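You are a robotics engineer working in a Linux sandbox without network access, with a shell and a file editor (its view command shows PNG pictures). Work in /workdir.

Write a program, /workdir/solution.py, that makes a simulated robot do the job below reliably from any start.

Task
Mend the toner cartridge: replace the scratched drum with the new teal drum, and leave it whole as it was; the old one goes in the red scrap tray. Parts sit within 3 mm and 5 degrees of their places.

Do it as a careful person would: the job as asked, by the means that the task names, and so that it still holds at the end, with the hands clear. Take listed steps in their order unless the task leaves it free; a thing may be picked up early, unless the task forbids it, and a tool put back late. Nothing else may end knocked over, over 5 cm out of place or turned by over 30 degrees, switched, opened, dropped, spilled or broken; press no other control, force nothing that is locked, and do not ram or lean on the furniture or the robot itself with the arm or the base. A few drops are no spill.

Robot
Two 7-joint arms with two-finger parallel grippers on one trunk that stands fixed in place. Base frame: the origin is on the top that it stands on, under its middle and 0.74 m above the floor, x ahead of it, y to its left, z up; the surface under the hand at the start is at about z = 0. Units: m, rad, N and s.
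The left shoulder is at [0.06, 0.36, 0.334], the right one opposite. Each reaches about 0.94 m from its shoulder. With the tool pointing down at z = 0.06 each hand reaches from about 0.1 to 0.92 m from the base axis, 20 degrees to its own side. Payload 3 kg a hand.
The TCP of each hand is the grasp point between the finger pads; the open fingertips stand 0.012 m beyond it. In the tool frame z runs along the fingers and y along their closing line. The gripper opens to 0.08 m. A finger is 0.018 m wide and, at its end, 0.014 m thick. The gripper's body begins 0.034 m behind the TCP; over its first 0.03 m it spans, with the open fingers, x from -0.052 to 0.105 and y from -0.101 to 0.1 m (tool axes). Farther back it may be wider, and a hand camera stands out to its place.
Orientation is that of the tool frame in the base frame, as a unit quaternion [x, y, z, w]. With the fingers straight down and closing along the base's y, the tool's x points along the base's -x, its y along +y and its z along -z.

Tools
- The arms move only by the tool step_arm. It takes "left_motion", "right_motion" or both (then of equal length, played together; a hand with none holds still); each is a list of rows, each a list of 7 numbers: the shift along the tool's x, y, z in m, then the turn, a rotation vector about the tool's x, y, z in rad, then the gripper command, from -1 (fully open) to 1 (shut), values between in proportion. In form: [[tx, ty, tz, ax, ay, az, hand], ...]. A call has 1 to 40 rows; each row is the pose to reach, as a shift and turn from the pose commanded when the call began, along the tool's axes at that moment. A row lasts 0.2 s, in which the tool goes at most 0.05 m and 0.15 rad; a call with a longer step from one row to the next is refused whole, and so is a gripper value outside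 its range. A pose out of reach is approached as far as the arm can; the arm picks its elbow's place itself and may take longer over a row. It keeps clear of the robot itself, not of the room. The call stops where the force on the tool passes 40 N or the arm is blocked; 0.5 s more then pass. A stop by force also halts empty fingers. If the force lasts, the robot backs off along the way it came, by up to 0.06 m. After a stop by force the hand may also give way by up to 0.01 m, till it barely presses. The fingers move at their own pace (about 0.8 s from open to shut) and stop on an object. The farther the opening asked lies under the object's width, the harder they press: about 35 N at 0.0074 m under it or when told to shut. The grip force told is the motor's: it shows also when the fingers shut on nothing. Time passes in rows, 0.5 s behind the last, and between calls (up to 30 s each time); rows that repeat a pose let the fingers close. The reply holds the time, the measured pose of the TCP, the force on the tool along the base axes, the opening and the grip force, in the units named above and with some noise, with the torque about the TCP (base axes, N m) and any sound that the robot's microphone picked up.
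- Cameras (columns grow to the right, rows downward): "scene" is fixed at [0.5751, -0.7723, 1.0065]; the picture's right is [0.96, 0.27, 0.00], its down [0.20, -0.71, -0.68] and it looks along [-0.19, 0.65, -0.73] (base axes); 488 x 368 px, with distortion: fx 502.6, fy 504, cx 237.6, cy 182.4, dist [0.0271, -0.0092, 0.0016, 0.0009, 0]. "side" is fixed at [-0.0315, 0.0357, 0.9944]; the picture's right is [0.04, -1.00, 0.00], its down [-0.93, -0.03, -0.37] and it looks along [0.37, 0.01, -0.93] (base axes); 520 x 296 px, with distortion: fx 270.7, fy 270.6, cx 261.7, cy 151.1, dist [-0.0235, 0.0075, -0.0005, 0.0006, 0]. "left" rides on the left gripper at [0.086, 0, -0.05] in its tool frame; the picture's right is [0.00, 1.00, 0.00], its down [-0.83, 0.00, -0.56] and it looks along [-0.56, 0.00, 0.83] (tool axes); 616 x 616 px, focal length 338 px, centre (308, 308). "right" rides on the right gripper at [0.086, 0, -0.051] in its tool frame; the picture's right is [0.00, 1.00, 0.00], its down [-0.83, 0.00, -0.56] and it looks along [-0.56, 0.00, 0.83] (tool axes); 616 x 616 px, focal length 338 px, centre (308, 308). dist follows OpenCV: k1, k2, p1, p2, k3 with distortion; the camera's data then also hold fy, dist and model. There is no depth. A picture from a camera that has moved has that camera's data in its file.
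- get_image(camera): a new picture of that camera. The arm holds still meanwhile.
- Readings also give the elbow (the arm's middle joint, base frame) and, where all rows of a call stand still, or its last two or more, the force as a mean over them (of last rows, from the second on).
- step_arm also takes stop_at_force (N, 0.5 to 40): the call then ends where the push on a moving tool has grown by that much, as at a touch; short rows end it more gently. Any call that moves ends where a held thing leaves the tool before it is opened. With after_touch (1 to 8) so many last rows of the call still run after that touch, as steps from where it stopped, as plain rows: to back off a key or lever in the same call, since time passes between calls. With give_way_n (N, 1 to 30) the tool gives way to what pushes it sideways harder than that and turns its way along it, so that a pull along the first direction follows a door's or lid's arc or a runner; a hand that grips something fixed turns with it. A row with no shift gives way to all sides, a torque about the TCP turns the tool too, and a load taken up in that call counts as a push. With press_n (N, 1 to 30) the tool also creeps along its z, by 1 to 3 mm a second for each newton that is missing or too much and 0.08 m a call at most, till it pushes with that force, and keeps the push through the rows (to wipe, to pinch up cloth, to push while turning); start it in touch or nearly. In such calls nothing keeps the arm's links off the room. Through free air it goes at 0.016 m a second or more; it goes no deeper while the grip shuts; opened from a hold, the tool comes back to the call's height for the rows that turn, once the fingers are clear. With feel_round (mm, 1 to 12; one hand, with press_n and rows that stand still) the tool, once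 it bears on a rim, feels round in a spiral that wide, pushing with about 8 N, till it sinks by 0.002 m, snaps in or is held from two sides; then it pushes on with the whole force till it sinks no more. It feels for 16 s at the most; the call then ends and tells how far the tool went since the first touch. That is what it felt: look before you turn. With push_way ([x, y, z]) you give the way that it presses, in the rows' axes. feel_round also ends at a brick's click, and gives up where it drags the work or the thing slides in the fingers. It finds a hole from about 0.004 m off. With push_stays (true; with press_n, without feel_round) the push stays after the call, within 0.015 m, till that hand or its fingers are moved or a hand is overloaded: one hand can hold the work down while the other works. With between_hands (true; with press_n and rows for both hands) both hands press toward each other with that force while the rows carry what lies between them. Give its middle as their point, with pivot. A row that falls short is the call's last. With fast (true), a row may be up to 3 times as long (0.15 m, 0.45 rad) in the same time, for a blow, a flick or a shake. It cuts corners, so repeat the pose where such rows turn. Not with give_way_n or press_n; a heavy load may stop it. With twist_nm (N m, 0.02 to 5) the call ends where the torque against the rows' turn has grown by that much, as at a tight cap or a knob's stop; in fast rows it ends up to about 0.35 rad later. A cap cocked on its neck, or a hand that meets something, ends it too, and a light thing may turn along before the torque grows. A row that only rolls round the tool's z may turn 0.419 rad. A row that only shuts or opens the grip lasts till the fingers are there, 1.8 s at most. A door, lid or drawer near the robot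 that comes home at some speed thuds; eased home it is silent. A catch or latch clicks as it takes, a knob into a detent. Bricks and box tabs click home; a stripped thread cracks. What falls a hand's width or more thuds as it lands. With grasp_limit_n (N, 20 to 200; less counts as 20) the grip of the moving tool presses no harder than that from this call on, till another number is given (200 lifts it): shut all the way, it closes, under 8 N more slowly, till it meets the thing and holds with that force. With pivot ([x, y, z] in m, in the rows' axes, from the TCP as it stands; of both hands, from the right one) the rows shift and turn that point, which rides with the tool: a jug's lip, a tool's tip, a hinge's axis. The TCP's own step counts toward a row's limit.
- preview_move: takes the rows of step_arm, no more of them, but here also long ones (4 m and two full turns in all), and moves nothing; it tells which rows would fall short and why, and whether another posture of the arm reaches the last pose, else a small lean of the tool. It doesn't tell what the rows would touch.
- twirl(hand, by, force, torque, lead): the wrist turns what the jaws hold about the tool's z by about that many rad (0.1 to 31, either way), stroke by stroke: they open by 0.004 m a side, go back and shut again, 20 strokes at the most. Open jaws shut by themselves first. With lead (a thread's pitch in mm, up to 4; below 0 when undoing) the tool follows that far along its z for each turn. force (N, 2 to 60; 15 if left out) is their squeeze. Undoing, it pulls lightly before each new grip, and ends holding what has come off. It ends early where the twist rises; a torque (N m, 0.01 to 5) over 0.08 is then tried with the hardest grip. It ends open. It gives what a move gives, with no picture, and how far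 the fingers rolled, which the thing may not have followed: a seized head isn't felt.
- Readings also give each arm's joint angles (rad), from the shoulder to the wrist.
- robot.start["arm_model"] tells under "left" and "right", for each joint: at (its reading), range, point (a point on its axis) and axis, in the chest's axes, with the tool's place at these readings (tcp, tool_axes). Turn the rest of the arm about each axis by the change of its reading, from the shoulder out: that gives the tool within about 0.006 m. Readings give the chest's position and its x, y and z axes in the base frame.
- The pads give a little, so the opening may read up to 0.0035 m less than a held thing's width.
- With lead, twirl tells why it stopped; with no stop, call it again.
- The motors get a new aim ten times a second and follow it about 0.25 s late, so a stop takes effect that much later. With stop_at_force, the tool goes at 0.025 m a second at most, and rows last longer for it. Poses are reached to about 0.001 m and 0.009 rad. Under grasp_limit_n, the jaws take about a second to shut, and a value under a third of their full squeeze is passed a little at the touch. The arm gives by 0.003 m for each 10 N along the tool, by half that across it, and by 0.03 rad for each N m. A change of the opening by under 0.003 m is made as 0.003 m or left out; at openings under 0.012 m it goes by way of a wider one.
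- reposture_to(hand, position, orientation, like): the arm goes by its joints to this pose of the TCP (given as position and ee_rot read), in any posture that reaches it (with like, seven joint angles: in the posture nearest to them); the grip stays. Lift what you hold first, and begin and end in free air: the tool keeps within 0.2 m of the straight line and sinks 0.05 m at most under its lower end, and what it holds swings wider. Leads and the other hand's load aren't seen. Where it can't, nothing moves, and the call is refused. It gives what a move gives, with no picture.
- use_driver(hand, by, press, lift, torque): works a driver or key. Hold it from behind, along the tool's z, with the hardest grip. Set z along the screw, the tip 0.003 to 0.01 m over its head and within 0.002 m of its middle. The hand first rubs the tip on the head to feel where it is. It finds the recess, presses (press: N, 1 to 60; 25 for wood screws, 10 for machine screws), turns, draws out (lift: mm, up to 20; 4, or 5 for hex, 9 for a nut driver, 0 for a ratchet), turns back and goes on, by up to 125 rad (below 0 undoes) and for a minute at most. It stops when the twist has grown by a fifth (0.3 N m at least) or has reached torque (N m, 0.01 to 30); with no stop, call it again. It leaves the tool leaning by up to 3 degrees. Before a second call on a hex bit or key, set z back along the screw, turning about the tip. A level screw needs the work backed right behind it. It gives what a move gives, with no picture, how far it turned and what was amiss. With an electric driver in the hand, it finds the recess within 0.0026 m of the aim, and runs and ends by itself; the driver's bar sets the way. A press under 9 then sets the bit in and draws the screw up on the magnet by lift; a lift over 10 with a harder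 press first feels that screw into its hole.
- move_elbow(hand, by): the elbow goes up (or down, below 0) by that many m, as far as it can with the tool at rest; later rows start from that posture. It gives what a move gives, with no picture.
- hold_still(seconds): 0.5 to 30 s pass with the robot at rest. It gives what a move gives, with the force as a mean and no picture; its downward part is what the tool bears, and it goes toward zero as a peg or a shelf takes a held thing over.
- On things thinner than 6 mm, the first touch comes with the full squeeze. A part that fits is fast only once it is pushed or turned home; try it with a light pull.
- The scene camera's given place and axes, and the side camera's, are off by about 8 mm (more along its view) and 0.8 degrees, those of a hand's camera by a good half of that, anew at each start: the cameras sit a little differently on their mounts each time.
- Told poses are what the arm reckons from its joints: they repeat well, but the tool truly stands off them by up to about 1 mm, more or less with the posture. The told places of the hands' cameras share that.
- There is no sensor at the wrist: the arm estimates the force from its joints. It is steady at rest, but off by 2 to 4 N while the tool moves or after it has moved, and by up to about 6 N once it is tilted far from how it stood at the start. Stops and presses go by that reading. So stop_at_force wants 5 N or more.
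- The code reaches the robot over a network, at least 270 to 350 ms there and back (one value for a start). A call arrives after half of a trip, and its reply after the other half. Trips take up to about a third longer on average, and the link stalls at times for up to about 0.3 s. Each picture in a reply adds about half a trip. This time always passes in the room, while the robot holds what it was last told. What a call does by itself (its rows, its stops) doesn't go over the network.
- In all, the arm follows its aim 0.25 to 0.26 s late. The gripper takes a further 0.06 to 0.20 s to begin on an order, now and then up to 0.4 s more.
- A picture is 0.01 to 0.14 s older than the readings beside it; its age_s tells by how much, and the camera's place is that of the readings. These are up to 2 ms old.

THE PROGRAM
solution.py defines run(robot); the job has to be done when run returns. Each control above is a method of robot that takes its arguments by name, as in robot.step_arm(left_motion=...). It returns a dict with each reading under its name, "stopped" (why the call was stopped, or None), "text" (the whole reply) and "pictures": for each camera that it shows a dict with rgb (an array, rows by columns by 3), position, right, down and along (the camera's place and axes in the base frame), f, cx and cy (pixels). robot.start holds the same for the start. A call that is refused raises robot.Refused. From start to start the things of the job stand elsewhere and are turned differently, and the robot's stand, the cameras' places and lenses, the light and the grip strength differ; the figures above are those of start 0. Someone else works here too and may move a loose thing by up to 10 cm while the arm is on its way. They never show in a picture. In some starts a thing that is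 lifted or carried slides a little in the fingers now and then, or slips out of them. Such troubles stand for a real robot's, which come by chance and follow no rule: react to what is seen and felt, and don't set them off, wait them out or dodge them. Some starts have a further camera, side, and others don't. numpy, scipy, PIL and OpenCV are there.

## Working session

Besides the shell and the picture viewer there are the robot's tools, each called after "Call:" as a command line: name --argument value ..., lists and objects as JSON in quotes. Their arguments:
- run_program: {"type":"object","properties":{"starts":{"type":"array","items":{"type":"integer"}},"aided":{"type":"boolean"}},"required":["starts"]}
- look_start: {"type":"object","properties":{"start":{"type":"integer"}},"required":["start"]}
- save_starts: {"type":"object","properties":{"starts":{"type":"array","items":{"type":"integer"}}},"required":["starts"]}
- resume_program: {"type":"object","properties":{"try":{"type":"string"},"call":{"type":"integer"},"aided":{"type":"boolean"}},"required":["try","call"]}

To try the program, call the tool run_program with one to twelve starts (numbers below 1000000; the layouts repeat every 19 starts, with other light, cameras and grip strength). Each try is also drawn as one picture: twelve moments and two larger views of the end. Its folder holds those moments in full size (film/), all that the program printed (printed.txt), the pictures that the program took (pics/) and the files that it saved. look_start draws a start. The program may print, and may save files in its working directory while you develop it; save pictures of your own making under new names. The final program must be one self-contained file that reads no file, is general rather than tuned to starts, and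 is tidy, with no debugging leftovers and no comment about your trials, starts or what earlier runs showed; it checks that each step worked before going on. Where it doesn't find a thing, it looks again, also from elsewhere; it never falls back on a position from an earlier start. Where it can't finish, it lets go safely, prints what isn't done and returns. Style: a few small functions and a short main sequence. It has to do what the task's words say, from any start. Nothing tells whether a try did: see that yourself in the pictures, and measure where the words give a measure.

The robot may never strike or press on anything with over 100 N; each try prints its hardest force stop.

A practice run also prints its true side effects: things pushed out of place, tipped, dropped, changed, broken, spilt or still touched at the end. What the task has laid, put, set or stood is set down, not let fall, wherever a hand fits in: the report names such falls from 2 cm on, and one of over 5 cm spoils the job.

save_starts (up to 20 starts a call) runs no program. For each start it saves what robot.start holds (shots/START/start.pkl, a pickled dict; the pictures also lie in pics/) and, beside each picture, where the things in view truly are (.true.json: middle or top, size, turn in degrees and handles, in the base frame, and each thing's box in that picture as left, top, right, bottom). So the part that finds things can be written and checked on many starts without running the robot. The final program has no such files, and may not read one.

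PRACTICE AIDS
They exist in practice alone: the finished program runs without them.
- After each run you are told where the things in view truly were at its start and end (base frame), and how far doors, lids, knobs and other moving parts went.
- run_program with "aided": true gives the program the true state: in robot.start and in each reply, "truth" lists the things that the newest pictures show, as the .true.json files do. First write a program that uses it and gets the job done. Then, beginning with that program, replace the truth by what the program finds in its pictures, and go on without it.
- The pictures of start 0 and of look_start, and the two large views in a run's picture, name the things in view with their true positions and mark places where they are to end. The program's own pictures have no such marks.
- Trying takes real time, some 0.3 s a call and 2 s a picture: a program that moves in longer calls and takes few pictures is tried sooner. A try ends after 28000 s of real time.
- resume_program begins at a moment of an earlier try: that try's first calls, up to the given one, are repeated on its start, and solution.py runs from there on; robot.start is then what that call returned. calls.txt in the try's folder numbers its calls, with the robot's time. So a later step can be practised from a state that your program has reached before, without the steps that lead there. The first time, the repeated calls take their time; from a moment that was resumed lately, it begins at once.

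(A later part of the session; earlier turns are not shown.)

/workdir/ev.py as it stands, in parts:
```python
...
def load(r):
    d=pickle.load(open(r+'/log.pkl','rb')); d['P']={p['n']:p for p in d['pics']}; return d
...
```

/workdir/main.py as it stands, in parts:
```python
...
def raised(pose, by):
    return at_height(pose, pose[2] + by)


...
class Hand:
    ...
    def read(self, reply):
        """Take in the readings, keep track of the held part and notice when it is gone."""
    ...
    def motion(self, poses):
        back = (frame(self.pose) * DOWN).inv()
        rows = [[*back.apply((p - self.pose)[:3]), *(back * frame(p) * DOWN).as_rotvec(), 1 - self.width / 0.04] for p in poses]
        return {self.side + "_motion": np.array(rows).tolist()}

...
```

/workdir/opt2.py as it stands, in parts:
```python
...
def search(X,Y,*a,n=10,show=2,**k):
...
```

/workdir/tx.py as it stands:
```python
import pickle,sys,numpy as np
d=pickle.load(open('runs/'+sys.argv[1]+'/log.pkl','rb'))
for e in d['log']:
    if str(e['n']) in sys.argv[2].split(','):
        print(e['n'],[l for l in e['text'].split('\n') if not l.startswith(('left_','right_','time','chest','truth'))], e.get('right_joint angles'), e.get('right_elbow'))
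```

View /workdir/view/m.png

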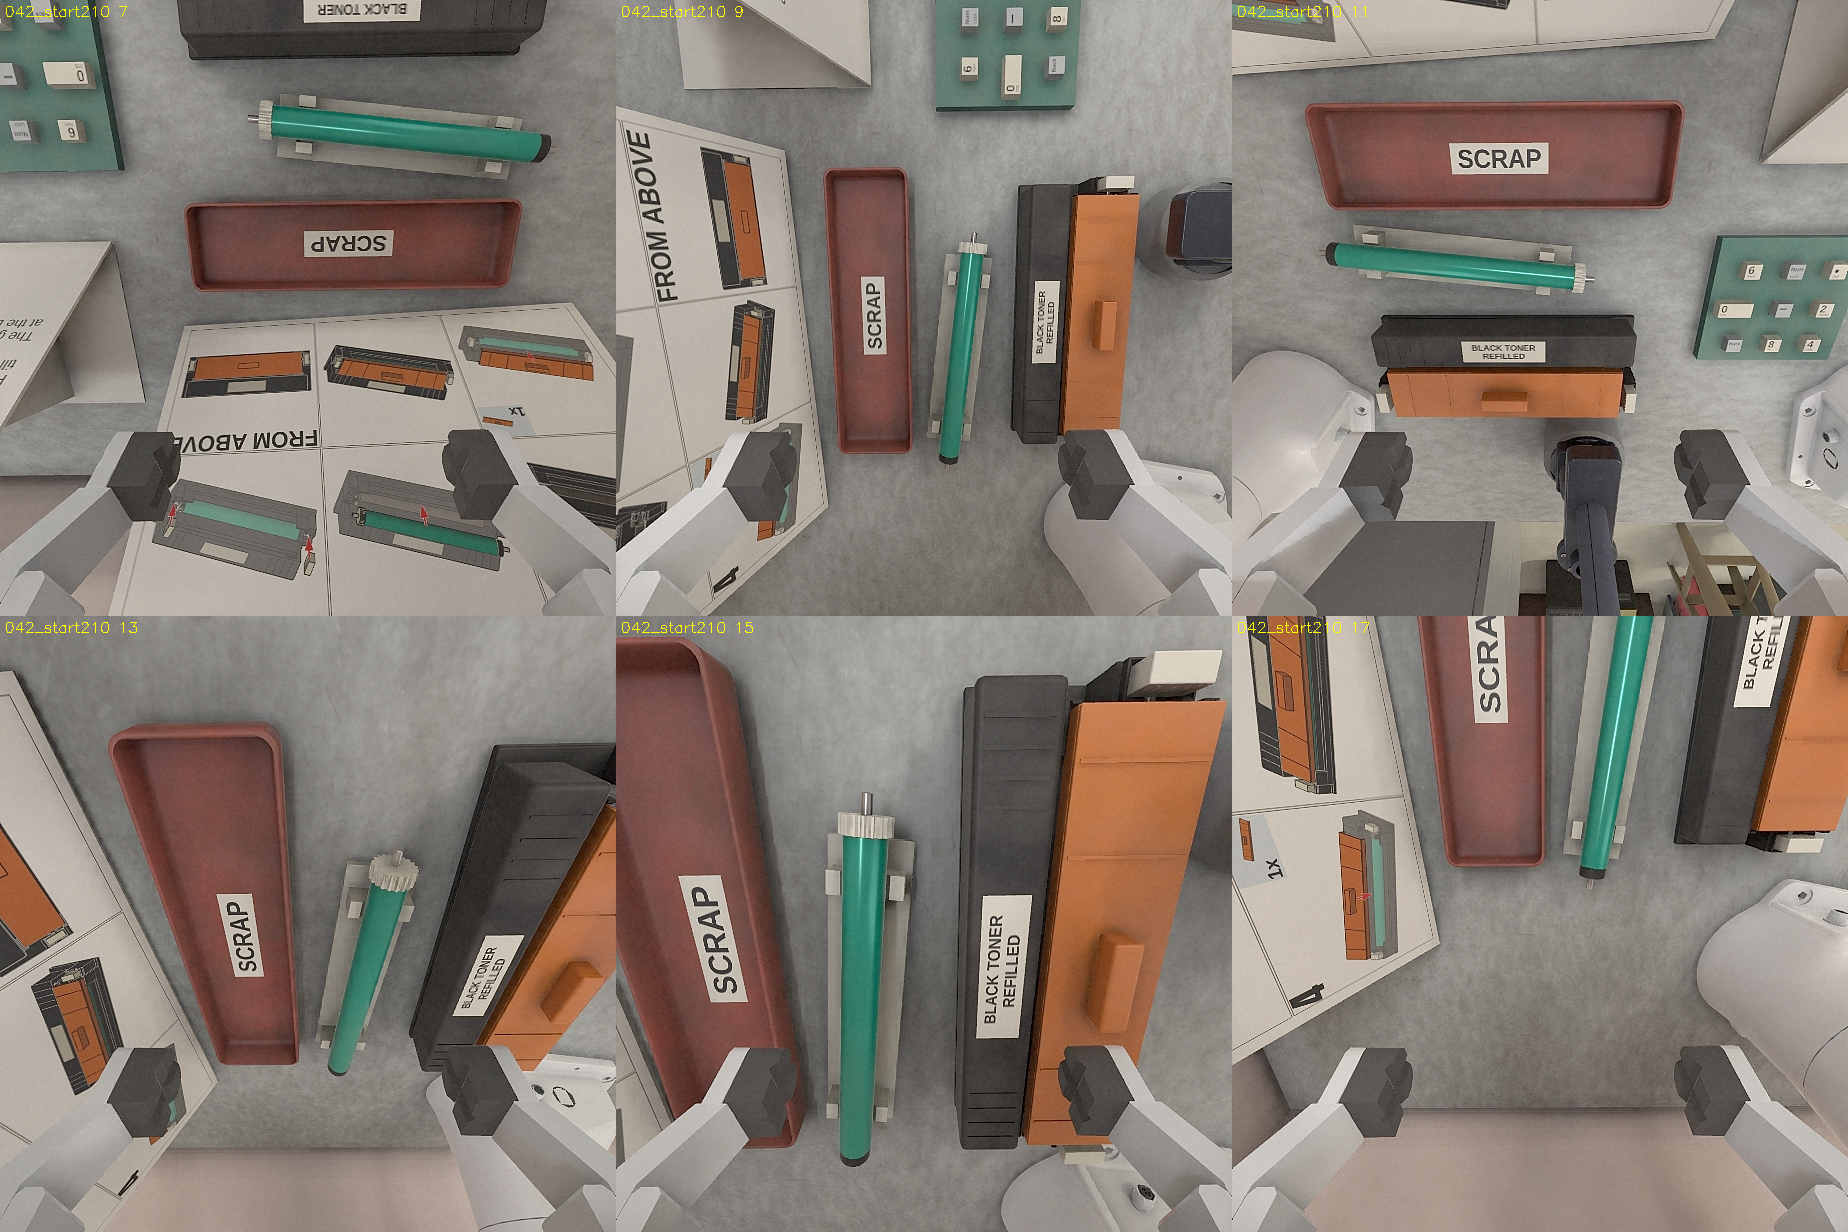

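```bash
cd /workdir; cat fp.py; python3 lg.py runs/042_start210 290 400 | grep -v reaches | grep -v withdra | cut -c1-220
```

```text
import sys,pickle
exec(open('main.py').read())
np.set_printoptions(precision=3,suppress=True)
ims=[]
for r in sys.argv[1:]:
    d=pickle.load(open(f'runs/{r}/log.pkl','rb'))
    views=[View(p,d['mount'],d['gain']) for p in d['pics'][:6]]
    L=d['looks']; n0=[e['n'] for e in d['log'] if 'pull_off' in e['stack']][0]
    body=at_height(beside([l for l in L if l['thing']=='cartridge' and l['pics'][0]<n0][-1]['true'],-LABEL_PLACE),0)
    spare=[l for l in L if l['thing']=='new drum'][0]['true']; tray=patches(views,TRAY)[0]
    taken=[(beside(body,(0,-0.028,0)),0.29,0.11),(tray,0.315,0.09),(spare,0.27,0.06)]
    P=free_places(views,taken,body)
    used=[e['right_position'] for e in d['log'] if e['stack'].endswith('set_down>feel')][0]
    print(r,'used',used,[tuple(np.round(p[[0,1,3]],3).tolist()) for p in P[:6]])
    im=np.clip(views[5].colours(np.dstack([MAP,0*MAP[...,0]]))*.5+views[1].colours(np.dstack([MAP,0*MAP[...,0]]))*.5,0,255).astype(np.uint8)
    im[bare_table(views)]//=np.array([2,1,2],np.uint8); im=np.ascontiguousarray(im)
    for p,c in zip(P[:3],((255,255,0),(255,128,0),(255,0,0))):
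        cv2.polylines(im,[cv2.convexHull(((placed(GUARD.shape,p)[:,:2]-MAP_CORNER)/MAP_CELL).astype(np.int32))],True,c,2)
    cv2.circle(im,tuple(((np.array(used[:2])-MAP_CORNER)/MAP_CELL).astype(int).tolist()),8,(255,255,255),-1)
    cv2.putText(im,r,(5,30),0,1,(255,255,0),2); ims.append(cv2.resize(im,None,fx=.5,fy=.5,interpolation=cv2.INTER_AREA))
while len(ims)%4: ims.append(ims[0]*0)
cv2.imwrite('view/m.png',np.vstack([np.hstack(ims[i:i+4]) for i in range(0,len(ims),4)])[...,::-1])
309 463s bring>grasp>hover>travel>move R [163.3 129.4 101.7] e[-0.9  0.4 -0.1] o32.1 F[0 1 0] 
310 464s bring>grasp>hover>move R [165.3 128.3  92.1] e[ 1.1 -0.7  0.3] o32.1 F[-1  1 -1] 
311 467s bring>grasp>feel R [163.1 129.7  69.6] e[-1.1  0.7 -0.2] o32.1 F[ 0  2 -1] 
312 469s bring>grasp>jaws R [163.2 129.7  69.6] e[0.1 0.  0. ] o25.1 F[-1  2 -1]  C[164. 128.  59.] -91/0
313 470s bring>lift>move R [163.3 129.5  94.9] e[ 0.1 -0.2  0.3] o25.1 F[-1  1 -1]  C[164. 128.  84.] -91/0
314 472s bring>push_ho>set_dow>hover>travel>move R [100.8 162.4  84.8] e[0.  0.2 0. ] o25.1 F[ 0  1 -1]  C[101. 161.  74.] -90/0
315 474s bring>push_ho>set_dow>hover>move R [100.7 162.4  74.6] e[-0.1  0.2 -0.2] o25.1 F[-1  1 -1]  C[101. 161.  64.] -90/0
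316 479s bring>push_ho>set_dow>feel R [101.7 161.7  57. ] e[ 0.9 -0.5 16.2] o25.1 F[-1  0  1] heard: snap STOP in row 21  N[102.  26.  34.] -90/15 C[102. 160.  46.] -90/0 C[165. -74.  59.] -90/0 B[131.  27.  25.] -90/0
317 480s bring>release>jaws R [101.6 161.5  56.8] e[-0.1 -0.2 -0.2] o32.1 F[-1  1 -1]  N[102.  27.  34.] -90/15 C[165. -73.  59.] -90/0 B[131.  28.  25.] -90/0
318 482s bring>release>move R [101.4 161.2  96.5] e[-0.3 -0.3 -0.3] o32.1 F[-1  2 -2] 
331 500s bring>grasp>hover>travel>move R [164.3 -76.3 102. ] e[-1.5 -0.   0.8] o32.4 F[-1  0 -1] 
332 501s bring>grasp>hover>move R [166.4 -76.3  91.2] e[ 0.6 -0.   0. ] o32.4 F[-1  0 -1] 
333 503s bring>grasp>feel R [165.8 -78.3  69.1] e[ 0.   0.3 -0.2] o32.4 F[0 0 0] 
334 505s bring>grasp>jaws R [165.7 -78.3  69.1] e[-0.1  0.   0. ] o25.1 F[0 0 0]  C[166. -73.  59.] -90/0
335 507s bring>lift>move R [165.5 -78.5  94.1] e[-0.2 -0.2  0. ] o25.1 F[ 0  0 -1]  C[166. -74.  84.] -90/0
336 509s bring>push_ho>set_dow>hover>travel>move R [ 103.7 -110.    84.6] e[-0.1  0.3 -0.2] o25.1 F[ 0  1 -2]  C[ 106. -106.   74.] -90/0
337 511s bring>push_ho>set_dow>hover>move R [ 103.8 -110.    74.8] e[-0.   0.3 -0. ] o25.1 F[-1  2 -1]  C[ 106. -105.   64.] -90/0
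338 514s bring>push_ho>set_dow>feel R [ 104.4 -108.9   59.5] e[ 0.6  1.4 18.7] o25.1 F[-1 -1  4] STOP in row 13  C[ 107. -105.   50.] -90/4
339 516s bring>push_ho>set_dow>hover>travel>move R [ 103.8 -108.4   85.1] e[-0.  -0.1  0.3] o25.1 F[ 0  1 -2]  C[ 106. -104.   75.] -90/3
340 517s bring>push_ho>set_dow>hover>move R [ 103.4 -108.3   74.9] e[-0.4  0.   0.1] o25.1 F[-1  2 -1]  C[ 106. -104.   65.] -90/3
341 521s bring>push_ho>set_dow>feel R [ 104.8 -108.1   60.1] e[ 1.   0.2 19.3] o25.1 F[0 0 2] STOP in row 13  C[102. 161.  46.] -90/0 C[ 107. -104.   50.] -90/2
342 522s bring>push_ho>set_dow>hover>travel>move R [ 103.6 -113.2   86.5] e[-0.2 -0.9  1.7] o25.1 F[-1  1 -1]  C[ 106. -109.   77.] -90/2
343 524s bring>push_ho>set_dow>hover>move R [ 103. -112.   75.] e[-0.8  0.3  0.2] o25.1 F[-1  0 -1]  C[ 105. -108.   65.] -90/2
344 527s bring>push_ho>set_dow>feel R [ 105.6 -112.2   60.3] e[ 1.8  0.1 19.5] o25.1 F[0 1 5] STOP in row 14  C[ 108. -109.   51.] -89/3
345 529s free_ha>set_dow>hover>travel>move R [164.6 -77.9  97.1] e[-0.3 -0.9 -0.7] o25.1 F[ 0  1 -2]  C[166. -74.  87.] -90/3
346 530s free_ha>set_dow>hover>move R [163.6 -76.6  88.6] e[-1.3  0.4  0.8] o25.1 F[-1  1  0]  C[166. -73.  79.] -90/3
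347 534s free_ha>set_dow>feel R [165.5 -76.2  68.7] e[0.6 0.8 5.3] o25.1 F[0 1 1] STOP in row 15  C[167. -73.  59.] -90/2
348 536s free_ha>release>jaws R [165.9 -76.9  68.9] e[ 0.4 -0.7  0.2] o33.2 F[ 0  2 -1]  C[165. -74.  59.] -89/0
349 538s free_ha>release>move R [165.6 -73.2 108.6] e[-0.3 -0.4 -0.1] o33.2 F[-1  0  0] 
362 558s bring>grasp>hover>travel>move R [165.5 -76.9 101.6] e[-0.7 -0.2 -0.2] o32.1 F[-1  1 -2] 
363 559s bring>grasp>hover>move R [167.  -76.5  91.1] e[ 0.8  0.2 -0.7] o32.1 F[-2  2 -1] 
364 562s bring>grasp>feel R [166.3 -79.2  70.5] e[ 0.1 -0.2  0.6] o32.1 F[0 0 0] 
365 564s bring>grasp>jaws R [166.3 -79.2  70.4] e[ 0.   0.  -0.1] o25.1 F[0 0 0]  C[167. -74.  59.] -90/0
366 566s bring>lift>move R [165.7 -79.2  95.2] e[-0.6  0.  -0.2] o25.1 F[ 1  2 -2]  C[167. -74.  84.] -90/0
367 568s bring>push_ho>set_dow>hover>travel>move R [ 104.5 -109.9   85.9] e[0.8 0.4 0.4] o25.1 F[1 1 0]  C[ 107. -105.   74.] -90/0
368 570s bring>push_ho>set_dow>hover>move R [ 103.3 -109.9   75.9] e[-0.4  0.4  0.4] o25.1 F[0 0 1]  C[ 105. -105.   64.] -90/0
369 573s bring>push_ho>set_dow>feel R [ 103.6 -109.8   60.1] e[-0.1  0.5 18.6] o25.4 F[-1  1 -1] STOP in row 14  C[ 106. -106.   50.] -90/4
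370 575s bring>push_ho>set_dow>hover>travel>move R [ 104.2 -108.9   85.5] e[ 0.5 -0.6  0. ] o25.4 F[ 0  0 -1]  C[ 106. -104.   76.] -90/3
371 576s bring>push_ho>set_dow>hover>move R [ 103.5 -108.2   75.5] e[-0.2  0.1  0. ] o25.4 F[0 1 0]  C[ 106. -104.   66.] -90/4
372 580s bring>push_ho>set_dow>feel R [ 103.9 -108.6   59.6] e[ 0.2 -0.3 18.1] o25.4 F[ 0 -2  4] STOP in row 14  C[ 106. -105.   50.] -90/4
373 581s bring>push_ho>set_dow>hover>travel>move R [ 103.9 -112.2   84.7] e[ 0.2  0.1 -0.8] o25.4 F[ 0  1 -1]  C[ 106. -108.   75.] -91/4
374 582s bring>push_ho>set_dow>hover>move R [ 103.8 -112.    76.3] e[0.1 0.3 0.8] o25.4 F[0 0 0]  C[ 106. -108.   66.] -90/4
375 586s bring>push_ho>set_dow>feel R [ 104.2 -111.7   60. ] e[ 0.5  0.6 18.5] o25.1 F[0 0 4] STOP in row 14  C[ 106. -108.   51.] -90/4
376 588s free_ha>set_dow>hover>travel>move R [164.3 -77.6  98.4] e[-0.5 -0.5 -0.1] o25.1 F[-1  1  0]  C[166. -74.  89.] -89/4
377 589s free_ha>set_dow>hover>move R [164.1 -76.3  88.2] e[-0.7  0.8 -0.3] o25.1 F[0 2 0]  C[166. -73.  79.] -90/3
378 593s free_ha>set_dow>feel R [164.7 -77.4  68.7] e[-0.1 -0.3  4.6] o25.1 F[0 1 1] STOP in row 16  C[167. -74.  59.] -90/3
379 595s free_ha>release>jaws R [164.6 -77.4  68.8] e[-0.1  0.   0.1] o33.2 F[ 0  0 -1]  C[165. -74.  62.] -90/16
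380 597s free_ha>release>move R [165.  -73.5 108.3] e[ 0.5 -0.5 -0.3] o33.2 F[-1  0 -1]  C[164. -75.  59.] -91/0
393 617s bring>grasp>hover>travel>move R [164.1 -77.6 101. ] e[-1.2  0.5 -0.4] o31.6 F[0 1 1] 
394 618s bring>grasp>hover>move R [165.6 -78.4  91.4] e[ 0.3 -0.3  0. ] o31.6 F[ 0  2 -1] 
395 620s bring>grasp>feel R [165.7 -79.6  70.2] e[0.4 0.8 0.7] o31.6 F[ 0  1 -1] 
396 622s bring>grasp>jaws R [165.6 -79.6  70.1] e[-0.1  0.  -0.1] o25.1 F[0 1 0]  C[166. -75.  59.] -91/0
397 624s bring>lift>move R [165.  -80.2  94.4] e[-0.6 -0.6 -0.7] o25.1 F[-2  2 -1]  C[166. -76.  83.] -91/0
398 627s bring>push_ho>set_dow>hover>travel>move R [ 104.3 -109.6   85.7] e[ 0.5 -0.3  0.1] o25.1 F[ 0  2 -1]  C[ 106. -106.   74.] -90/0
399 628s bring>push_ho>set_dow>hover>move R [ 103.7 -108.2   75.8] e[-0.1  1.1  0.2] o25.1 F[ 0  1 -1]  C[ 106. -104.   65.] -90/0
400 632s bring>push_ho>set_dow>feel R [ 104.6 -108.5   60.5] e[ 0.8  0.8 18.9] o25.1 F[-1  2  4] STOP in row 14  C[ 107. -105.   50.] -90/3
```

```bash
cd /workdir; cat ph2.py; python3 ph2.py 042 | head -90; python3 fp.py 042_start210 042_start6 042_start202 042_start204
```

```text
import pickle,glob,sys,re,numpy as np
np.set_printoptions(precision=1,suppress=True,linewidth=200)
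for r in sorted(sum([glob.glob(f'runs/{a}_start*') for a in sys.argv[1:]],[])):
    try: d=pickle.load(open(r+'/log.pkl','rb'))
    except: continue
    B=None
    for i,e in enumerate(d['log']):
        for t in e.get('truth') or []:
            if t['name'].startswith('refilled'): B=t
        if 'push_home' in e['stack'] and e['stack'].endswith('feel') and e['opts'].get('stop_at_force',0)>20 and .024<e['right_opening']<.03 and e['right_position'][1]<B['centre'][1]-.1:
            p=np.array(e['right_position'])
            def cap(e): return min((t for t in e['truth'] if t['name']=='bearing cap'),key=lambda t:np.linalg.norm(t['centre'][:2]-p[:2]))
            c=cap(e); c0=cap(d['log'][i-1])
            m=re.search(r'row (\d+)',e['stopped'] or '')
            print(r[5:],e['n'],'row',m and m[1],'snap' if 'snap' in e['text'] else 'NO  ','cap-seat',(np.array(c['centre'])-B['centre']-[-.029,-.133,.021])*1e3,'yaw',round(c['yaw']-B['yaw'],1),'tilt',c.get('tilt'),'hand-cap',(p-c['centre'])*1e3,'before',(np.array(d['log'][i-1]['right_position'])-c0['centre'])*1e3,'o',e['right_opening'])
042_start201 243 row 16 snap cap-seat [0. 0. 1.] yaw -1.0 tilt 0 hand-cap [ 0.  -3.7 10.8] before [ 0.5 -4.4 10.8] o 0.025
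042_start202 235 row 16 snap cap-seat [ 0.  0. -0.] yaw 0.0 tilt 0 hand-cap [-0.2 -3.3 10.2] before [ 0.2 -3.3 10.2] o 0.0252
042_start203 238 row 18 snap cap-seat [ 1.  0. -0.] yaw 0.0 tilt 0 hand-cap [-0.4 -2.9 10.7] before [ 0.  -2.5 10.5] o 0.0252
042_start204 235 row 16 snap cap-seat [ 0.  0. -0.] yaw 0.0 tilt 0 hand-cap [ 0.9 -2.8 11.2] before [ 0.8 -2.7 10.8] o 0.0251
042_start205 247 row 18 snap cap-seat [1. 0. 1.] yaw 0.0 tilt 0 hand-cap [ 0.1 -2.7  8.9] before [ 0.  -2.9  9.6] o 0.0252
042_start206 247 row 18 snap cap-seat [ 0.  0. -0.] yaw -1.0 tilt 0 hand-cap [ 0.3 -2.5  9.6] before [ 0.4 -3.2  9.1] o 0.0253
042_start207 252 row 20 snap cap-seat [ 0.  0. -0.] yaw 1.0 tilt 0 hand-cap [ 0.7 -1.4 10.4] before [ 0.6 -1.8 10.8] o 0.025
042_start208 235 row 17 snap cap-seat [ 0.  0. -0.] yaw 0.0 tilt 0 hand-cap [ 0.6 -3.5 10.1] before [ 0.6 -3.7  9.4] o 0.0253
042_start209 247 row 18 snap cap-seat [ 1.  0. -0.] yaw 1.0 tilt 0 hand-cap [ 0.5 -2.8 10.5] before [-0.3 -2.9 10.1] o 0.0251
042_start210 338 row 13 NO   cap-seat [5. 0. 4.] yaw 0.0 tilt 4 hand-cap [-2.6 -3.9  9.5] before [-2.2 -5.  10.8] o 0.0251
042_start210 341 row 13 NO   cap-seat [5. 1. 4.] yaw 0.0 tilt 2 hand-cap [-2.2 -4.1 10.1] before [-2.6 -4.3  9.9] o 0.0251
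042_start210 344 row 14 NO   cap-seat [ 6. -4.  5.] yaw 1.0 tilt 3 hand-cap [-2.4 -3.2  9.3] before [-2. -4. 10.] o 0.0251
042_start210 369 row 14 NO   cap-seat [ 4. -1.  4.] yaw 0.0 tilt 4 hand-cap [-2.4 -3.8 10.1] before [-1.7 -4.9 11.9] o 0.0254
042_start210 372 row 14 NO   cap-seat [4. 0. 4.] yaw 0.0 tilt 4 hand-cap [-2.1 -3.6  9.6] before [-2.5 -4.2  9.5] o 0.0254
042_start210 375 row 14 NO   cap-seat [ 4. -3.  5.] yaw 0.0 tilt 4 hand-cap [-1.8 -3.7  9. ] before [-2.2 -4.  10.3] o 0.0251
042_start210 400 row 14 NO   cap-seat [5. 0. 4.] yaw 0.0 tilt 3 hand-cap [-2.4 -3.5 10.5] before [-2.3 -4.2 10.8] o 0.0251
042_start210 403 row 13 NO   cap-seat [4. 3. 5.] yaw 0.0 tilt 0 hand-cap [-1.7 -3.6 10.1] before [-2.7 -3.4 10.6] o 0.0251
042_start210 406 row 13 NO   cap-seat [ 4. -2.  5.] yaw 0.0 tilt 2 hand-cap [-1.9 -3.3  9.7] before [-2.1 -3.9  9.9] o 0.0251
042_start210 431 row 13 NO   cap-seat [5. 0. 4.] yaw -1.0 tilt 2 hand-cap [-2.3 -4.2 10.5] before [-2.3 -4.2 10.9] o 0.0251
042_start210 434 row 12 NO   cap-seat [4. 1. 4.] yaw 0.0 tilt 3 hand-cap [-2.4 -4.7 10.2] before [-2.5 -4.5 10.8] o 0.0251
042_start210 437 row 13 NO   cap-seat [ 4. -3.  5.] yaw 0.0 tilt 2 hand-cap [-2.5 -4.6  9.7] before [-2.1 -4.4 10.3] o 0.0251
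042_start210 462 row 13 NO   cap-seat [4. 0. 4.] yaw 0.0 tilt 4 hand-cap [-2.3 -3.3  9.9] before [-1.8 -4.5  9.8] o 0.0251
042_start210 465 row 13 NO   cap-seat [5. 1. 4.] yaw 0.0 tilt 2 hand-cap [-2.3 -3.4  9.8] before [-2.2 -3.6  9.8] o 0.0251
042_start210 468 row 13 NO   cap-seat [ 4. -2.  5.] yaw 0.0 tilt 3 hand-cap [-2.3 -3.   9.3] before [-1.8 -4.2  9.9] o 0.0251
042_start210 493 row 13 NO   cap-seat [5. 1. 4.] yaw -1.0 tilt 1 hand-cap [-2.6 -3.5 10.5] before [-2.9 -4.2 10. ] o 0.0251
042_start210 496 row 12 NO   cap-seat [5. 1. 4.] yaw 0.0 tilt 2 hand-cap [-2.6 -4.3 10.5] before [-2.3 -4.6 10.8] o 0.0251
042_start210 499 row 14 NO   cap-seat [ 4. -3.  5.] yaw 0.0 tilt 2 hand-cap [-2.4 -3.5  9.5] before [-1.9 -4.2 10.1] o 0.0251
042_start210 524 row 13 NO   cap-seat [ 5. -1.  4.] yaw 0.0 tilt 4 hand-cap [-2.7 -3.4 10.8] before [-2.1 -4.2 12.4] o 0.0254
042_start210 527 row 12 NO   cap-seat [4. 0. 4.] yaw 0.0 tilt 4 hand-cap [-2.2 -3.1 10.7] before [-2.5 -4.  10.1] o 0.0254
042_start210 530 row 14 NO   cap-seat [ 6. -3.  5.] yaw 0.0 tilt 4 hand-cap [-2.5 -2.9  9.1] before [-2.8 -3.8 10.5] o 0.0251
042_start210 555 row 13 NO   cap-seat [5. 0. 4.] yaw -1.0 tilt 3 hand-cap [-2.7 -4.  10.3] before [-2.5 -4.4 11.1] o 0.0251
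042_start210 558 row 12 NO   cap-seat [4. 1. 4.] yaw -1.0 tilt 3 hand-cap [-2.7 -4.3 10.5] before [-2.7 -4.4 10.5] o 0.0251
042_start210 561 row 13 NO   cap-seat [ 4. -2.  5.] yaw 0.0 tilt 3 hand-cap [-2.6 -4.3  9.7] before [-2.6 -4.4 10.4] o 0.0251
042_start210 586 row 13 NO   cap-seat [4. 0. 4.] yaw -1.0 tilt 4 hand-cap [-3.  -3.8 10.8] before [-2.7 -4.3 11.2] o 0.0251
042_start210 589 row 13 NO   cap-seat [5. 1. 4.] yaw 0.0 tilt 2 hand-cap [-2.5 -3.7 10.2] before [-2.6 -4.4 10.9] o 0.0251
042_start210 592 row 13 NO   cap-seat [ 4. -3.  5.] yaw 0.0 tilt 3 hand-cap [-2.5 -4.2  9.5] before [-2.6 -4.4  9.8] o 0.0251
042_start210 617 row 13 NO   cap-seat [4. 0. 4.] yaw 0.0 tilt 4 hand-cap [-1.8 -3.6 11.1] before [-2.  -4.2 12.4] o 0.0251
042_start210 620 row 12 NO   cap-seat [4. 0. 4.] yaw 0.0 tilt 4 hand-cap [-2.5 -3.4 10.6] before [-2.  -3.9 11.6] o 0.0251
042_start210 623 row 13 NO   cap-seat [ 5. -3.  5.] yaw 0.0 tilt 4 hand-cap [-2.6 -3.1  9.5] before [-2.5 -3.1 11. ] o 0.0251
042_start210 648 row 13 NO   cap-seat [4. 0. 4.] yaw 0.0 tilt 4 hand-cap [-2.3 -4.  10.3] before [-1.9 -4.5 10.3] o 0.0251
042_start210 651 row 12 NO   cap-seat [3. 1. 4.] yaw 0.0 tilt 2 hand-cap [-2.4 -3.7 10.1] before [-1.9 -4.4 10. ] o 0.0251
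042_start210 654 row 13 NO   cap-seat [ 3. -2.  5.] yaw 0.0 tilt 3 hand-cap [-2.2 -3.8  9.1] before [-2.5 -3.7  9.8] o 0.0251
042_start210 679 row 13 snap cap-seat [1. 0. 1.] yaw 0.0 tilt 0 hand-cap [-2.2 -4.6 11.5] before [-2.3 -4.7 11.8] o 0.0251
042_start211 235 row 19 snap cap-seat [1. 0. 1.] yaw 0.0 tilt 0 hand-cap [-0.4 -4.5  9.8] before [ 0.  -4.2 10.2] o 0.0251
042_start6 277 row 14 snap cap-seat [-1.  1. -0.] yaw 0.0 tilt 0 hand-cap [-0.5 -2.7 11. ] before [-0.2 -1.9 10.5] o 0.025
042_start210 used [0.2853, 0.3809, 0.0251] []
042_start6 used [0.2349, 0.3299, 0.0267] [(0.235, 0.33, 90.0), (0.265, 0.33, 75.0), (0.25, 0.35, 75.0), (0.22, 0.35, 90.0), (0.275, 0.36, 75.0), (0.275, 0.39, 75.0)]
042_start202 used [0.2811, 0.2701, 0.0257] [(0.28, 0.27, 90.0), (0.275, 0.3, 90.0), (0.255, 0.28, 105.0), (0.255, 0.33, 90.0), (0.31, 0.27, 75.0), (0.29, 0.32, 90.0)]
042_start204 used [0.2853, 0.3406, 0.0257] [(0.285, 0.34, 75.0), (0.305, 0.31, 150.0), (0.315, 0.34, 135.0), (0.24, 0.34, 105.0), (0.285, 0.26, 180.0), (0.33, 0.32, 150.0)]
```

View /workdir/view/m.png

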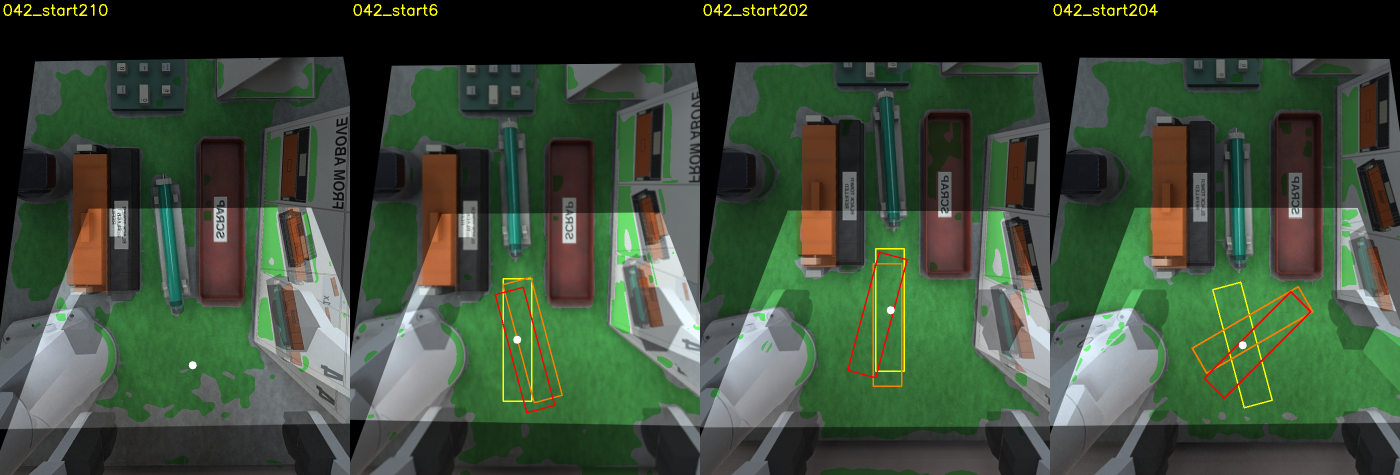

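```bash
cd /workdir; python3 lg.py runs/042_start210 690 840 | grep -v reaches | grep -v withdra | cut -c1-250 | awk 'NR<=14 || NR>48'; python3 tx.py 042_start210 703,704,705 | cut -c1-600
```

```text
694 1184s bring>grasp>hover>travel>move R [287.8 379.9  56.8] e[ 0.3  0.2 -1.9] o34.8 F[-1  0  0] 
695 1186s bring>grasp>hover>move R [287.7 379.2  48.8] e[ 0.2 -0.5  0.1] o34.8 F[ 0  0 -1] 
696 1188s bring>grasp>feel R [288.  379.3  26.7] e[ 0.2 -0.2  0. ] o34.8 F[1 0 0] 
697 1190s bring>grasp>jaws R [287.7 379.6  26.3] e[-0.3  0.3 -0.4] o13.5 F[1 0 0]  G[286. 382.  15.] -44/0
698 1192s bring>lift>move R [287.8 379.3  51.1] e[ 0.1 -0.3 -0.2] o13.5 F[ 0  1 -2]  G[286. 382.  39.] -44/0
699 1197s bring>push_ho>set_dow>hover>travel>move R [116.8  30.7  95.7] e[ 0.  -0.4  1.1] o13.5 F[ 0  1 -1]  G[116.  32.  82.] -90/1
700 1199s bring>push_ho>set_dow>hover>move R [116.7  31.4  85. ] e[-0.1  0.3  0.4] o13.5 F[ 0  0 -1]  G[116.  33.  71.] -90/1
701 1203s bring>push_ho>set_dow>feel R [116.7  31.5  71.2] e[-0.1  0.4 20.6] o13.5 F[ 0  0 17]  N[106.  32.  34.] -90/15 C[106. 166.  46.] -90/0 C[ 107. -100.   46.] -90/0 G[116.  33.  58.] -90/0 B[135.  33.  25.] -90/0
702 1204s bring>push_ho>set_dow>feel R [116.7  31.6  71.2] e[-0.1  0.5 20.6] o13.5 F[ 0  0 17] 
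703 1209s free_ha>set_dow>hover>travel>move R [287.6 378.2  46.1] e[ 2.7 -1.9 -6.5] o13.5 F[-1  0  0]  N[107.  32.  34.] -90/15 C[106. 165.  46.] -90/0 C[ 108. -101.   46.] -90/0 G[286. 381.  34.] -45/1
704 1210s free_ha>set_dow>hover>move R [284.5 380.4  42.4] e[-0.4  0.3 -0.2] o13.5 F[ 0  0 -1]  G[283. 383.  30.] -45/1
705 1214s free_ha>set_dow>feel R [284.9 379.7  26.9] e[ 0.  -0.4  8.7] o13.5 F[0 0 2] STOP in row 15  G[283. 382.  15.] -44/0
706 1216s free_ha>release>jaws R [284.9 379.6  26.8] e[ 0.  -0.1 -0.1] o21.3 F[0 1 0]  G[283. 382.  15.] -45/0
707 1217s free_ha>release>move R [284.8 380.   66.2] e[ 0.2  0.6 -0.6] o21.3 F[-1  2 -1] 
778 1394s bring>push_ho>set_dow>hover>move R [118.8  33.   85.3] e[-0.4 -0.1  0.4] o13.5 F[ 1  0 -1]  G[118.  35.  73.] -90/0
779 1398s bring>push_ho>set_dow>feel R [119.3  34.   70.3] e[ 0.1  0.9 19.4] o13.5 F[ 1 -5 27]  C[109. -98.  46.] -90/0 G[119.  36.  59.] -90/1
780 1399s bring>push_ho>set_dow>feel R [119.2  34.1  70.3] e[ 0.   1.  19.4] o13.5 F[ 1 -5 27] 
781 1405s free_ha>set_dow>hover>travel>move R [283.8 379.2  39.3] e[ -1.5  -0.5 -13.6] o13.5 F[0 0 0]  N[110.  36.  34.] -90/15 C[110. 169.  46.] -91/0 C[109. -97.  46.] -91/0 G[282. 382.  29.] -45/0 B[138.  36.  25.] -90/0
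782 1406s free_ha>set_dow>hover>move R [286.5 379.4  42.6] e[ 1.2 -0.3 -0.3] o13.5 F[ 1  1 -2]  G[284. 383.  33.] -45/1
783 1410s free_ha>set_dow>feel R [285.  380.   24.9] e[-0.3  0.3  6.4] o13.5 F[1 1 0] STOP in row 16  G[283. 383.  15.] -45/1
784 1412s free_ha>release>jaws R [285.  380.   24.8] e[ 0.   0.  -0.1] o21.3 F[ 1  1 -1] 
785 1413s free_ha>release>move R [284.3 379.5  65.1] e[-0.3 -0.7  0.3] o21.3 F[ 0  0 -2] 
798 1445s bring>grasp>hover>travel>move R [286.2 381.7  56.1] e[-0.3 -0.3 -0.3] o35.1 F[ 0  1 -1] 
799 1446s bring>grasp>hover>move R [286.1 381.4  45.7] e[-0.4 -0.6 -0.7] o35.1 F[ 1  1 -1] 
800 1449s bring>grasp>feel R [286.9 382.1  24.8] e[0.4 0.1 0.4] o35.1 F[ 1  1 -1] 
801 1451s bring>grasp>jaws R [286.9 382.2  24.9] e[0.  0.1 0.1] o13.5 F[2 1 0]  G[285. 385.  15.] -45/0
802 1453s bring>lift>move R [286.8 382.3  49.9] e[-0.1  0.1 -0. ] o13.5 F[ 1  0 -2]  G[285. 385.  39.] -45/0
803 1458s bring>push_ho>set_dow>hover>travel>move R [122.1  33.5  94.6] e[ 1.4 -1.  -0.9] o13.5 F[ 2  1 -1]  G[121.  36.  82.] -90/1
804 1460s bring>push_ho>set_dow>hover>move R [121.2  35.2  86.1] e[0.5 0.7 0.6] o13.5 F[ 2  0 -1]  G[121.  37.  74.] -90/0
805 1464s bring>push_ho>set_dow>feel R [120.2  33.9  68.8] e[-0.5 -0.6 17.3] o13.5 F[1 0 2] heard: snap STOP in row 19  N[111.  36.  34.] -90/15 C[111. 169.  46.] -91/0 C[110. -97.  46.] -91/0 G[119.  36.  57.] -90/0 B[139.  36.  25.] -90/0
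806 1466s bring>release>jaws R [120.3  33.9  68.7] e[ 0.1  0.  -0.1] o35.4 F[0 1 0] 
807 1467s bring>release>move R [120.3  33.8 108.5] e[ 0.  -0.1 -0.2] o35.4 F[ 2  1 -1] 
820 1483s slide>grasp>hover>travel>move R [118.6  37.7  99.7] e[-1.1 -0.1  1. ] o35.1 F[ 2  1 -1] 
821 1484s slide>grasp>hover>move R [120.1  38.1  88.3] e[ 0.4  0.3 -0.4] o35.1 F[2 1 0] 
822 1487s slide>grasp>feel R [120.5  33.9  67.6] e[ 0.8 -0.1  0.6] o35.1 F[2 0 2] 
823 1489s slide>grasp>jaws R [120.3  34.2  67.6] e[-0.2  0.3  0. ] o13.5 F[2 0 3]  N[112.  37.  34.] -90/15 C[112. 169.  46.] -91/0 C[111. -97.  46.] -91/0 G[121.  36.  57.] -90/0 B[140.  36.  25.] -90/0
824 1491s slide>move R [109.2  28.5  67.9] e[0.5 0.6 0.3] o13.5 F[4 2 3]  N[101.  31.  34.] -90/15 C[100. 163.  46.] -90/0 C[ 101. -103.   46.] -90/0 G[110.  30.  57.] -90/0 B[129.  30.  25.] -90/0
825 1493s slide>release>jaws R [109.2  28.4  67.8] e[ 0.  -0.1 -0.1] o35.4 F[ 2  1 -1] 
826 1494s slide>release>move R [108.5  34.9 106.9] e[-0.6 -0.2 -0.3] o35.4 F[2 0 0] 
703 ["right joints allow a turn about the tool's z of: [2.793, -2.793]", 'stops so far: 1, the hardest at 41 N'] [0.73, 1.48, 1.18, 0.979, -1.267, 1.302, -0.698] [0.246, -0.0921, 0.331]
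704 ["right joints allow a turn about the tool's z of: [2.793, -2.793]", 'stops so far: 1, the hardest at 41 N'] [0.754, 1.489, 1.173, 0.948, -1.265, 1.309, -0.712] [0.2401, -0.0869, 0.328]
705 ["right joints allow a turn about the tool's z of: [2.793, -2.793]", 'stops so far: 1, the hardest at 41 N', "stopped in row 15 (right hand): the force on the tool changed by as much as was asked; the commanded pose now lies on the row's line, as far along as the tool got"] [0.759, 1.504, 1.152, 0.946, -1.272, 1.281, -0.717] [0.2378, -0.087, 0.322]
```

```bash
cd /workdir; python3 tx.py 042_start210 700,701,702,779,780,805 | cut -c1-700; python3 - <<'E'
import pickle
d=pickle.load(open('/workdir/runs/042_start210/log.pkl','rb'))
for n in (701,702): print([e for e in d['log'] if e['n']==n][0]['text'],'\n')
E
```

```text
700 ["right joints allow a turn about the tool's z of: [1.92, -4.363]", 'stops so far: 1, the hardest at 41 N'] [-0.185, 1.054, 1.386, 2.608, -1.443, 1.037, 0.766] [0.3522, -0.3319, 0.4771]
701 ["right hand out of reach, approached as far as the arm can: row 16 (row 16: the arm would meet the robot's body; short by 0.004 m and 0.0 rad)", "right joints allow a turn about the tool's z of: [1.047, -2.967]", 'stops so far: 1, the hardest at 41 N'] [-0.147, 1.056, 1.339, 2.59, -1.463, 1.028, 0.773] [0.353, -0.3221, 0.473]
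702 ["right hand out of reach, approached as far as the arm can: row 1 (row 1: the arm would meet the robot's body; short by 0.012 m and 0.0 rad)", "right joints allow a turn about the tool's z of: [1.047, -2.967]", 'stops so far: 1, the hardest at 41 N'] [-0.147, 1.056, 1.339, 2.59, -1.463, 1.028, 0.773] [0.353, -0.3221, 0.473]
779 ["right hand out of reach, approached as far as the arm can: row 18 (row 18: the arm would meet the robot's body; short by 0.003 m and 0.0 rad)", "right joints allow a turn about the tool's z of: [1.222, 0.0]", 'stops so far: 1, the hardest at 41 N'] [-0.133, 0.979, 1.312, 2.594, -1.449, 0.934, 0.778] [0.342, -0.3171, 0.4931]
780 ["right hand out of reach, approached as far as the arm can: row 1 (row 1: the arm would meet the robot's body; short by 0.014 m and 0.017 rad)", "right joints allow a turn about the tool's z of: [1.222, 0.0]", 'stops so far: 1, the hardest at 41 N'] [-0.133, 0.979, 1.312, 2.594, -1.449, 0.934, 0.778] [0.342, -0.3171, 0.4931]
805 ["right joints allow a turn about the tool's z of: [1.222, -4.363]", 'heard: snap', 'stops so far: 1, the hardest at 41 N', "stopped in row 19 (right hand): the force on the tool changed by as much as was asked; the commanded pose now lies on the row's line, as far along as the tool got"] [-0.14, 1.033, 1.321, 2.585, -1.463, 0.991, 0.773] [0.35, -0.32, 0.4779]
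time: 1202.7
left_position: [0.494, 0.4039, 0.4446]
left_ee_rot: [-0.003, 1.0, -0.004, 0.002]
left_force: [-0.3, -1.4, -0.5]
left_torque: [-0.01, 0.15, 0.17]
left_opening: 0.0
left_grasp_force: 33.4
left_joint angles: [-0.353, -0.403, 0.208, 2.19, 0.093, 1.346, -0.175]
left_elbow: [0.019, 0.3269, 0.6559]
right_position: [0.1167, 0.0315, 0.0712]
right_ee_rot: [0.708, -0.706, 0.005, 0.002]
right_force: [-0.3, 0.0, 17.0]
right_torque: [-0.12, -0.31, -0.17]
right_opening: 0.0135
right_grasp_force: 42.7
right_joint angles: [-0.147, 1.056, 1.339, 2.59, -1.463, 1.028, 0.773]
right_elbow: [0.353, -0.3221, 0.473]
right hand out of reach, approached as far as the arm can: row 16 (row 16: the arm would meet the robot's body; short by 0.004 m and 0.0 rad)
right joints allow a turn about the tool's z of: [1.047, -2.967]
chest position: [0.0, -0.0, 0.3341]
chest axes: [[1.0, 0.0, 0.0001], [0.0, 1.0, 0.0], [-0.0001, 0.0, 1.0]]
stops so far: 1, the hardest at 41 N 

time: 1203.7
left_position: [0.494, 0.4039, 0.4446]
left_ee_rot: [-0.003, 1.0, -0.004, 0.002]
left_force: [-0.4, -1.5, -0.6]
left_torque: [0.01, 0.14, 0.18]
left_opening: 0.0
left_grasp_force: 33.4
left_joint angles: [-0.353, -0.403, 0.208, 2.19, 0.093, 1.346, -0.175]
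left_elbow: [0.019, 0.3269, 0.6559]
right_position: [0.1167, 0.0316, 0.0712]
right_ee_rot: [0.709, -0.705, 0.005, 0.002]
right_force: [-0.3, 0.0, 17.1]
right_torque: [-0.11, -0.31, -0.17]
right_opening: 0.0135
right_grasp_force: 43.0
right_joint angles: [-0.147, 1.056, 1.339, 2.59, -1.463, 1.028, 0.773]
right_elbow: [0.353, -0.3221, 0.473]
right hand out of reach, approached as far as the arm can: row 1 (row 1: the arm would meet the robot's body; short by 0.012 m and 0.0 rad)
right joints allow a turn about the tool's z of: [1.047, -2.967]
chest position: [0.0, -0.0, 0.3341]
chest axes: [[1.0, 0.0, 0.0001], [0.0, 1.0, 0.0], [-0.0001, 0.0, 1.0]]
stops so far: 1, the hardest at 41 N 
```

```bash
cd /workdir; cat > gp.py <<'E'
import pickle,glob,sys,re,numpy as np
np.set_printoptions(precision=2,suppress=True,linewidth=220)
for r in sorted(sum([glob.glob(f'runs/{a}') for a in sys.argv[1:]],[])):
    try: d=pickle.load(open(r+'/log.pkl','rb'))
    except: continue
    for e in d['log']:
        if 'push_home' in e['stack'] and e['stack'].endswith('feel') and e['opts'].get('stop_at_force',0)>20 and e['right_position'][0]<.135:
            m=re.search(r'row (\d+): the arm ([^)]*)\)',e['text'])
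            print(r[5:],e['n'],np.array(e['right_position'])*1e3,'o',e['right_opening'],'snap' if 'snap' in e['text'] else 'NO  ',(e['stopped'] or '')[:45],np.array(e['right_joint angles']),m and m[0])
E
python3 gp.py '03[6-9]_start[16]' '04*_start[16]' | grep -v "o 0.025"
```

```text
037_start6 370 [110.5  28.6  69. ] o 0.0474 snap stopped in row 17 (right hand): the force on  [ 0.36  0.34  0.91  2.68 -0.82  0.36 -1.13] None
040_start6 323 [111.2  30.8  73.7] o 0.0474 snap stopped in row 14 (right hand): the force on  [ 0.27  0.35  0.99  2.7  -0.15  0.33 -1.74] None
041_start1 369 [102.1  45.1  68.9] o 0.0134 snap stopped in row 18 (right hand): the force on  [ 0.04  0.74  1.21  2.57 -1.27  0.73  0.76] None
041_start6 452 [98.3 28.7 68.8] o 0.0474 snap stopped in row 17 (right hand): the force on  [ 0.24  0.43  1.03  2.66 -0.98  0.43 -0.97] None
042_start6 304 [102.9  32.4  69.2] o 0.0474 snap stopped in row 17 (right hand): the force on  [ 0.38  0.34  0.91  2.67 -0.84  0.36 -1.06] None
```

```bash
cd /workdir; head -5 runs/042_start210/calls.txt; sed -n '698,704p' runs/042_start210/calls.txt | cut -c1-150; python3 - <<'E'
s=open('main.py').read()
s+='''

def run(robot):
    h = Hand(robot, "right"); h.width = 0
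    def probe():
        out = []
        for dx in (0, -0.01, -0.02):
            p = h.pose + np.r_[dx, 0, 0, 0, 0, 0]
            t = robot.preview_move(**h.motion([p] + [raised(p, -0.004 * k) for k in range(1, 13)]))["text"]
            m = re.search(r"row (\\d+): ([^;]*)", t); out.append(m and m[0])
        print(np.round(h.pose, 3), h.reply["right_joint angles"], h.reply["right_elbow"], out)
    probe()
    for by in (0.04, 0.04, 0.1, -0.2):
        r = robot.move_elbow(hand="right", by=by); h.read(r); print(by, r["text"].split("\\n")[-3:], r["time"]); probe()
'''
open('solution.py','w').write(s)
E
```

```text
1 1.5 s step_arm
2 2.7 s step_arm
3 4.6 s step_arm
4 10.8 s step_arm
5 12.0 s reposture_to
698 1192.0 s step_arm
699 1197.2 s step_arm
700 1198.6 s step_arm
701 1202.7 s step_arm
702 1203.7 s step_arm
703 1209.1 s step_arm
704 1210.3 s step_arm
```

Call:
resume_program --try "runs/042_start210" --call 700 --aided true

```text
start 210: the program ran to its end; ended at 1211 s after 19 calls; force stops 1, the hardest at 41 N; side effects: tc body was pushed out of place; tc guard is still touched; picture: runs/043_start210/film.png
truly, at the start (base frame, m): new teal drum middle [0.242, 0.133, 0.026], turned -96.0 degrees; bearing cap middle [0.098, 0.223, 0.046], turned -90.0 degrees; bearing cap middle [0.098, -0.043, 0.046], turned -90.0 degrees; drum guard middle [0.107, 0.09, 0.057], turned -90.0 degrees; scratched drum middle [0.098, 0.09, 0.034], turned -90.0 degrees; tray top [0.338, 0.09, 0.004], turned -90.0 degrees; cartridge leaflet middle [0.511, 0.127, 0.133], turned -87.0 degrees; red scrap tray middle [0.338, 0.09, 0.015], turned -90.0 degrees
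truly, at the end (base frame, m): new teal drum middle [0.106, 0.031, 0.034], turned -90.0 degrees; bearing cap middle [0.105, 0.165, 0.046], turned -90.0 degrees; bearing cap middle [0.107, -0.101, 0.046], turned -90.0 degrees; drum guard middle [0.116, 0.033, 0.071], turned -90.0 degrees; scratched drum middle [0.333, 0.091, 0.017], turned -90.0 degrees; tray top [0.338, 0.09, 0.004], turned -90.0 degrees; refilled toner cartridge middle [0.135, 0.032, 0.025], turned -90.0 degrees; drum cradle middle [0.243, 0.133, 0.012], turned -97.0 degrees; back key cap middle [0.15, -0.158, 0.014], turned -90.0 degrees; zero key cap middle [0.192, -0.15, 0.014], turned -90.0 degrees; six key cap middle [0.234, -0.158, 0.014], turned -90.0 degrees; red scrap tray middle [0.338, 0.09, 0.015], turned -90.0 degrees; eight key cap middle [0.15, -0.2, 0.014], turned -90.0 degrees; minus key cap middle [0.192, -0.2, 0.014], turned -90.0 degrees; key drying rack middle [0.196, -0.2, 0.007], turned -90.0 degrees; lock key cap middle [0.234, -0.2, 0.014], turned -90.0 degrees
[ 1.1700e-01  3.1000e-02  8.5000e-02  9.0162e+01 -3.2400e-01 -0.0000e+00] [-0.185, 1.054, 1.386, 2.608, -1.443, 1.037, 0.766] [0.3521, -0.3321, 0.4771] ["row 7: the arm would meet the robot's body", "row 6: the arm would meet the robot's body", "row 1: the arm would meet the robot's body"]
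0.04 ['chest position: [0.0, -0.0, 0.3341]', 'chest axes: [[1.0, 0.0, 0.0], [0.0, 1.0, 0.0], [0.0, 0.0, 1.0]]', 'stops so far: 1, the hardest at 41 N'] 1200.8
[ 1.1700e-01  3.1000e-02  8.5000e-02  9.0162e+01 -3.2400e-01 -0.0000e+00] [-0.159, 0.939, 1.361, 2.611, -1.382, 0.932, 0.749] [0.335, -0.322, 0.5069] ["row 7: the arm would meet the robot's body", "row 6: the arm would meet the robot's body", "row 1: the arm would meet the robot's body"]
0.04 ['chest position: [0.0, -0.0, 0.3341]', 'chest axes: [[1.0, 0.0, 0.0], [0.0, 1.0, 0.0], [0.0, 0.0, 1.0]]', 'stops so far: 1, the hardest at 41 N'] 1203.0
[ 1.1700e-01  3.1000e-02  8.4000e-02  9.0324e+01 -1.6200e-01 -0.0000e+00] [-0.106, 0.763, 1.318, 2.621, -1.272, 0.773, 0.707] [0.3001, -0.305, 0.5478] ["row 7: the arm would meet the robot's body", "row 5: the arm would meet the robot's body", "row 1: the arm would meet the robot's body"]
0.1 ['chest position: [0.0, -0.0, 0.3341]', 'chest axes: [[1.0, 0.0, 0.0], [0.0, 1.0, 0.0], [0.0, 0.0, 1.0]]', 'stops so far: 1, the hardest at 41 N'] 1206.0
[ 1.1700e-01  3.1000e-02  8.5000e-02  8.9838e+01  8.1000e-02 -8.1000e-02] [0.585, 0.183, 0.75, 2.719, -0.421, 0.316, 0.161] [0.1259, -0.2492, 0.6341] ["row 7: the arm would meet the robot's body", "row 6: the arm would meet the robot's body", "row 1: the arm would meet the robot's body"]
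-0.2 ['chest position: [0.0, -0.0, 0.3341]', 'chest axes: [[1.0, 0.0, 0.0], [0.0, 1.0, 0.0], [0.0, 0.0, 1.0]]', 'stops so far: 1, the hardest at 41 N'] 1209.5
[ 1.1700e-01  3.2000e-02  8.5000e-02  9.0162e+01  8.1000e-02 -2.4300e-01] [-0.202, 1.169, 1.407, 2.599, -1.494, 1.15, 0.775] [0.3659, -0.34, 0.4452] ["row 7: the arm would meet the robot's body", "row 5: the arm would meet the robot's body", "row 1: the arm would meet the robot's body"]
```

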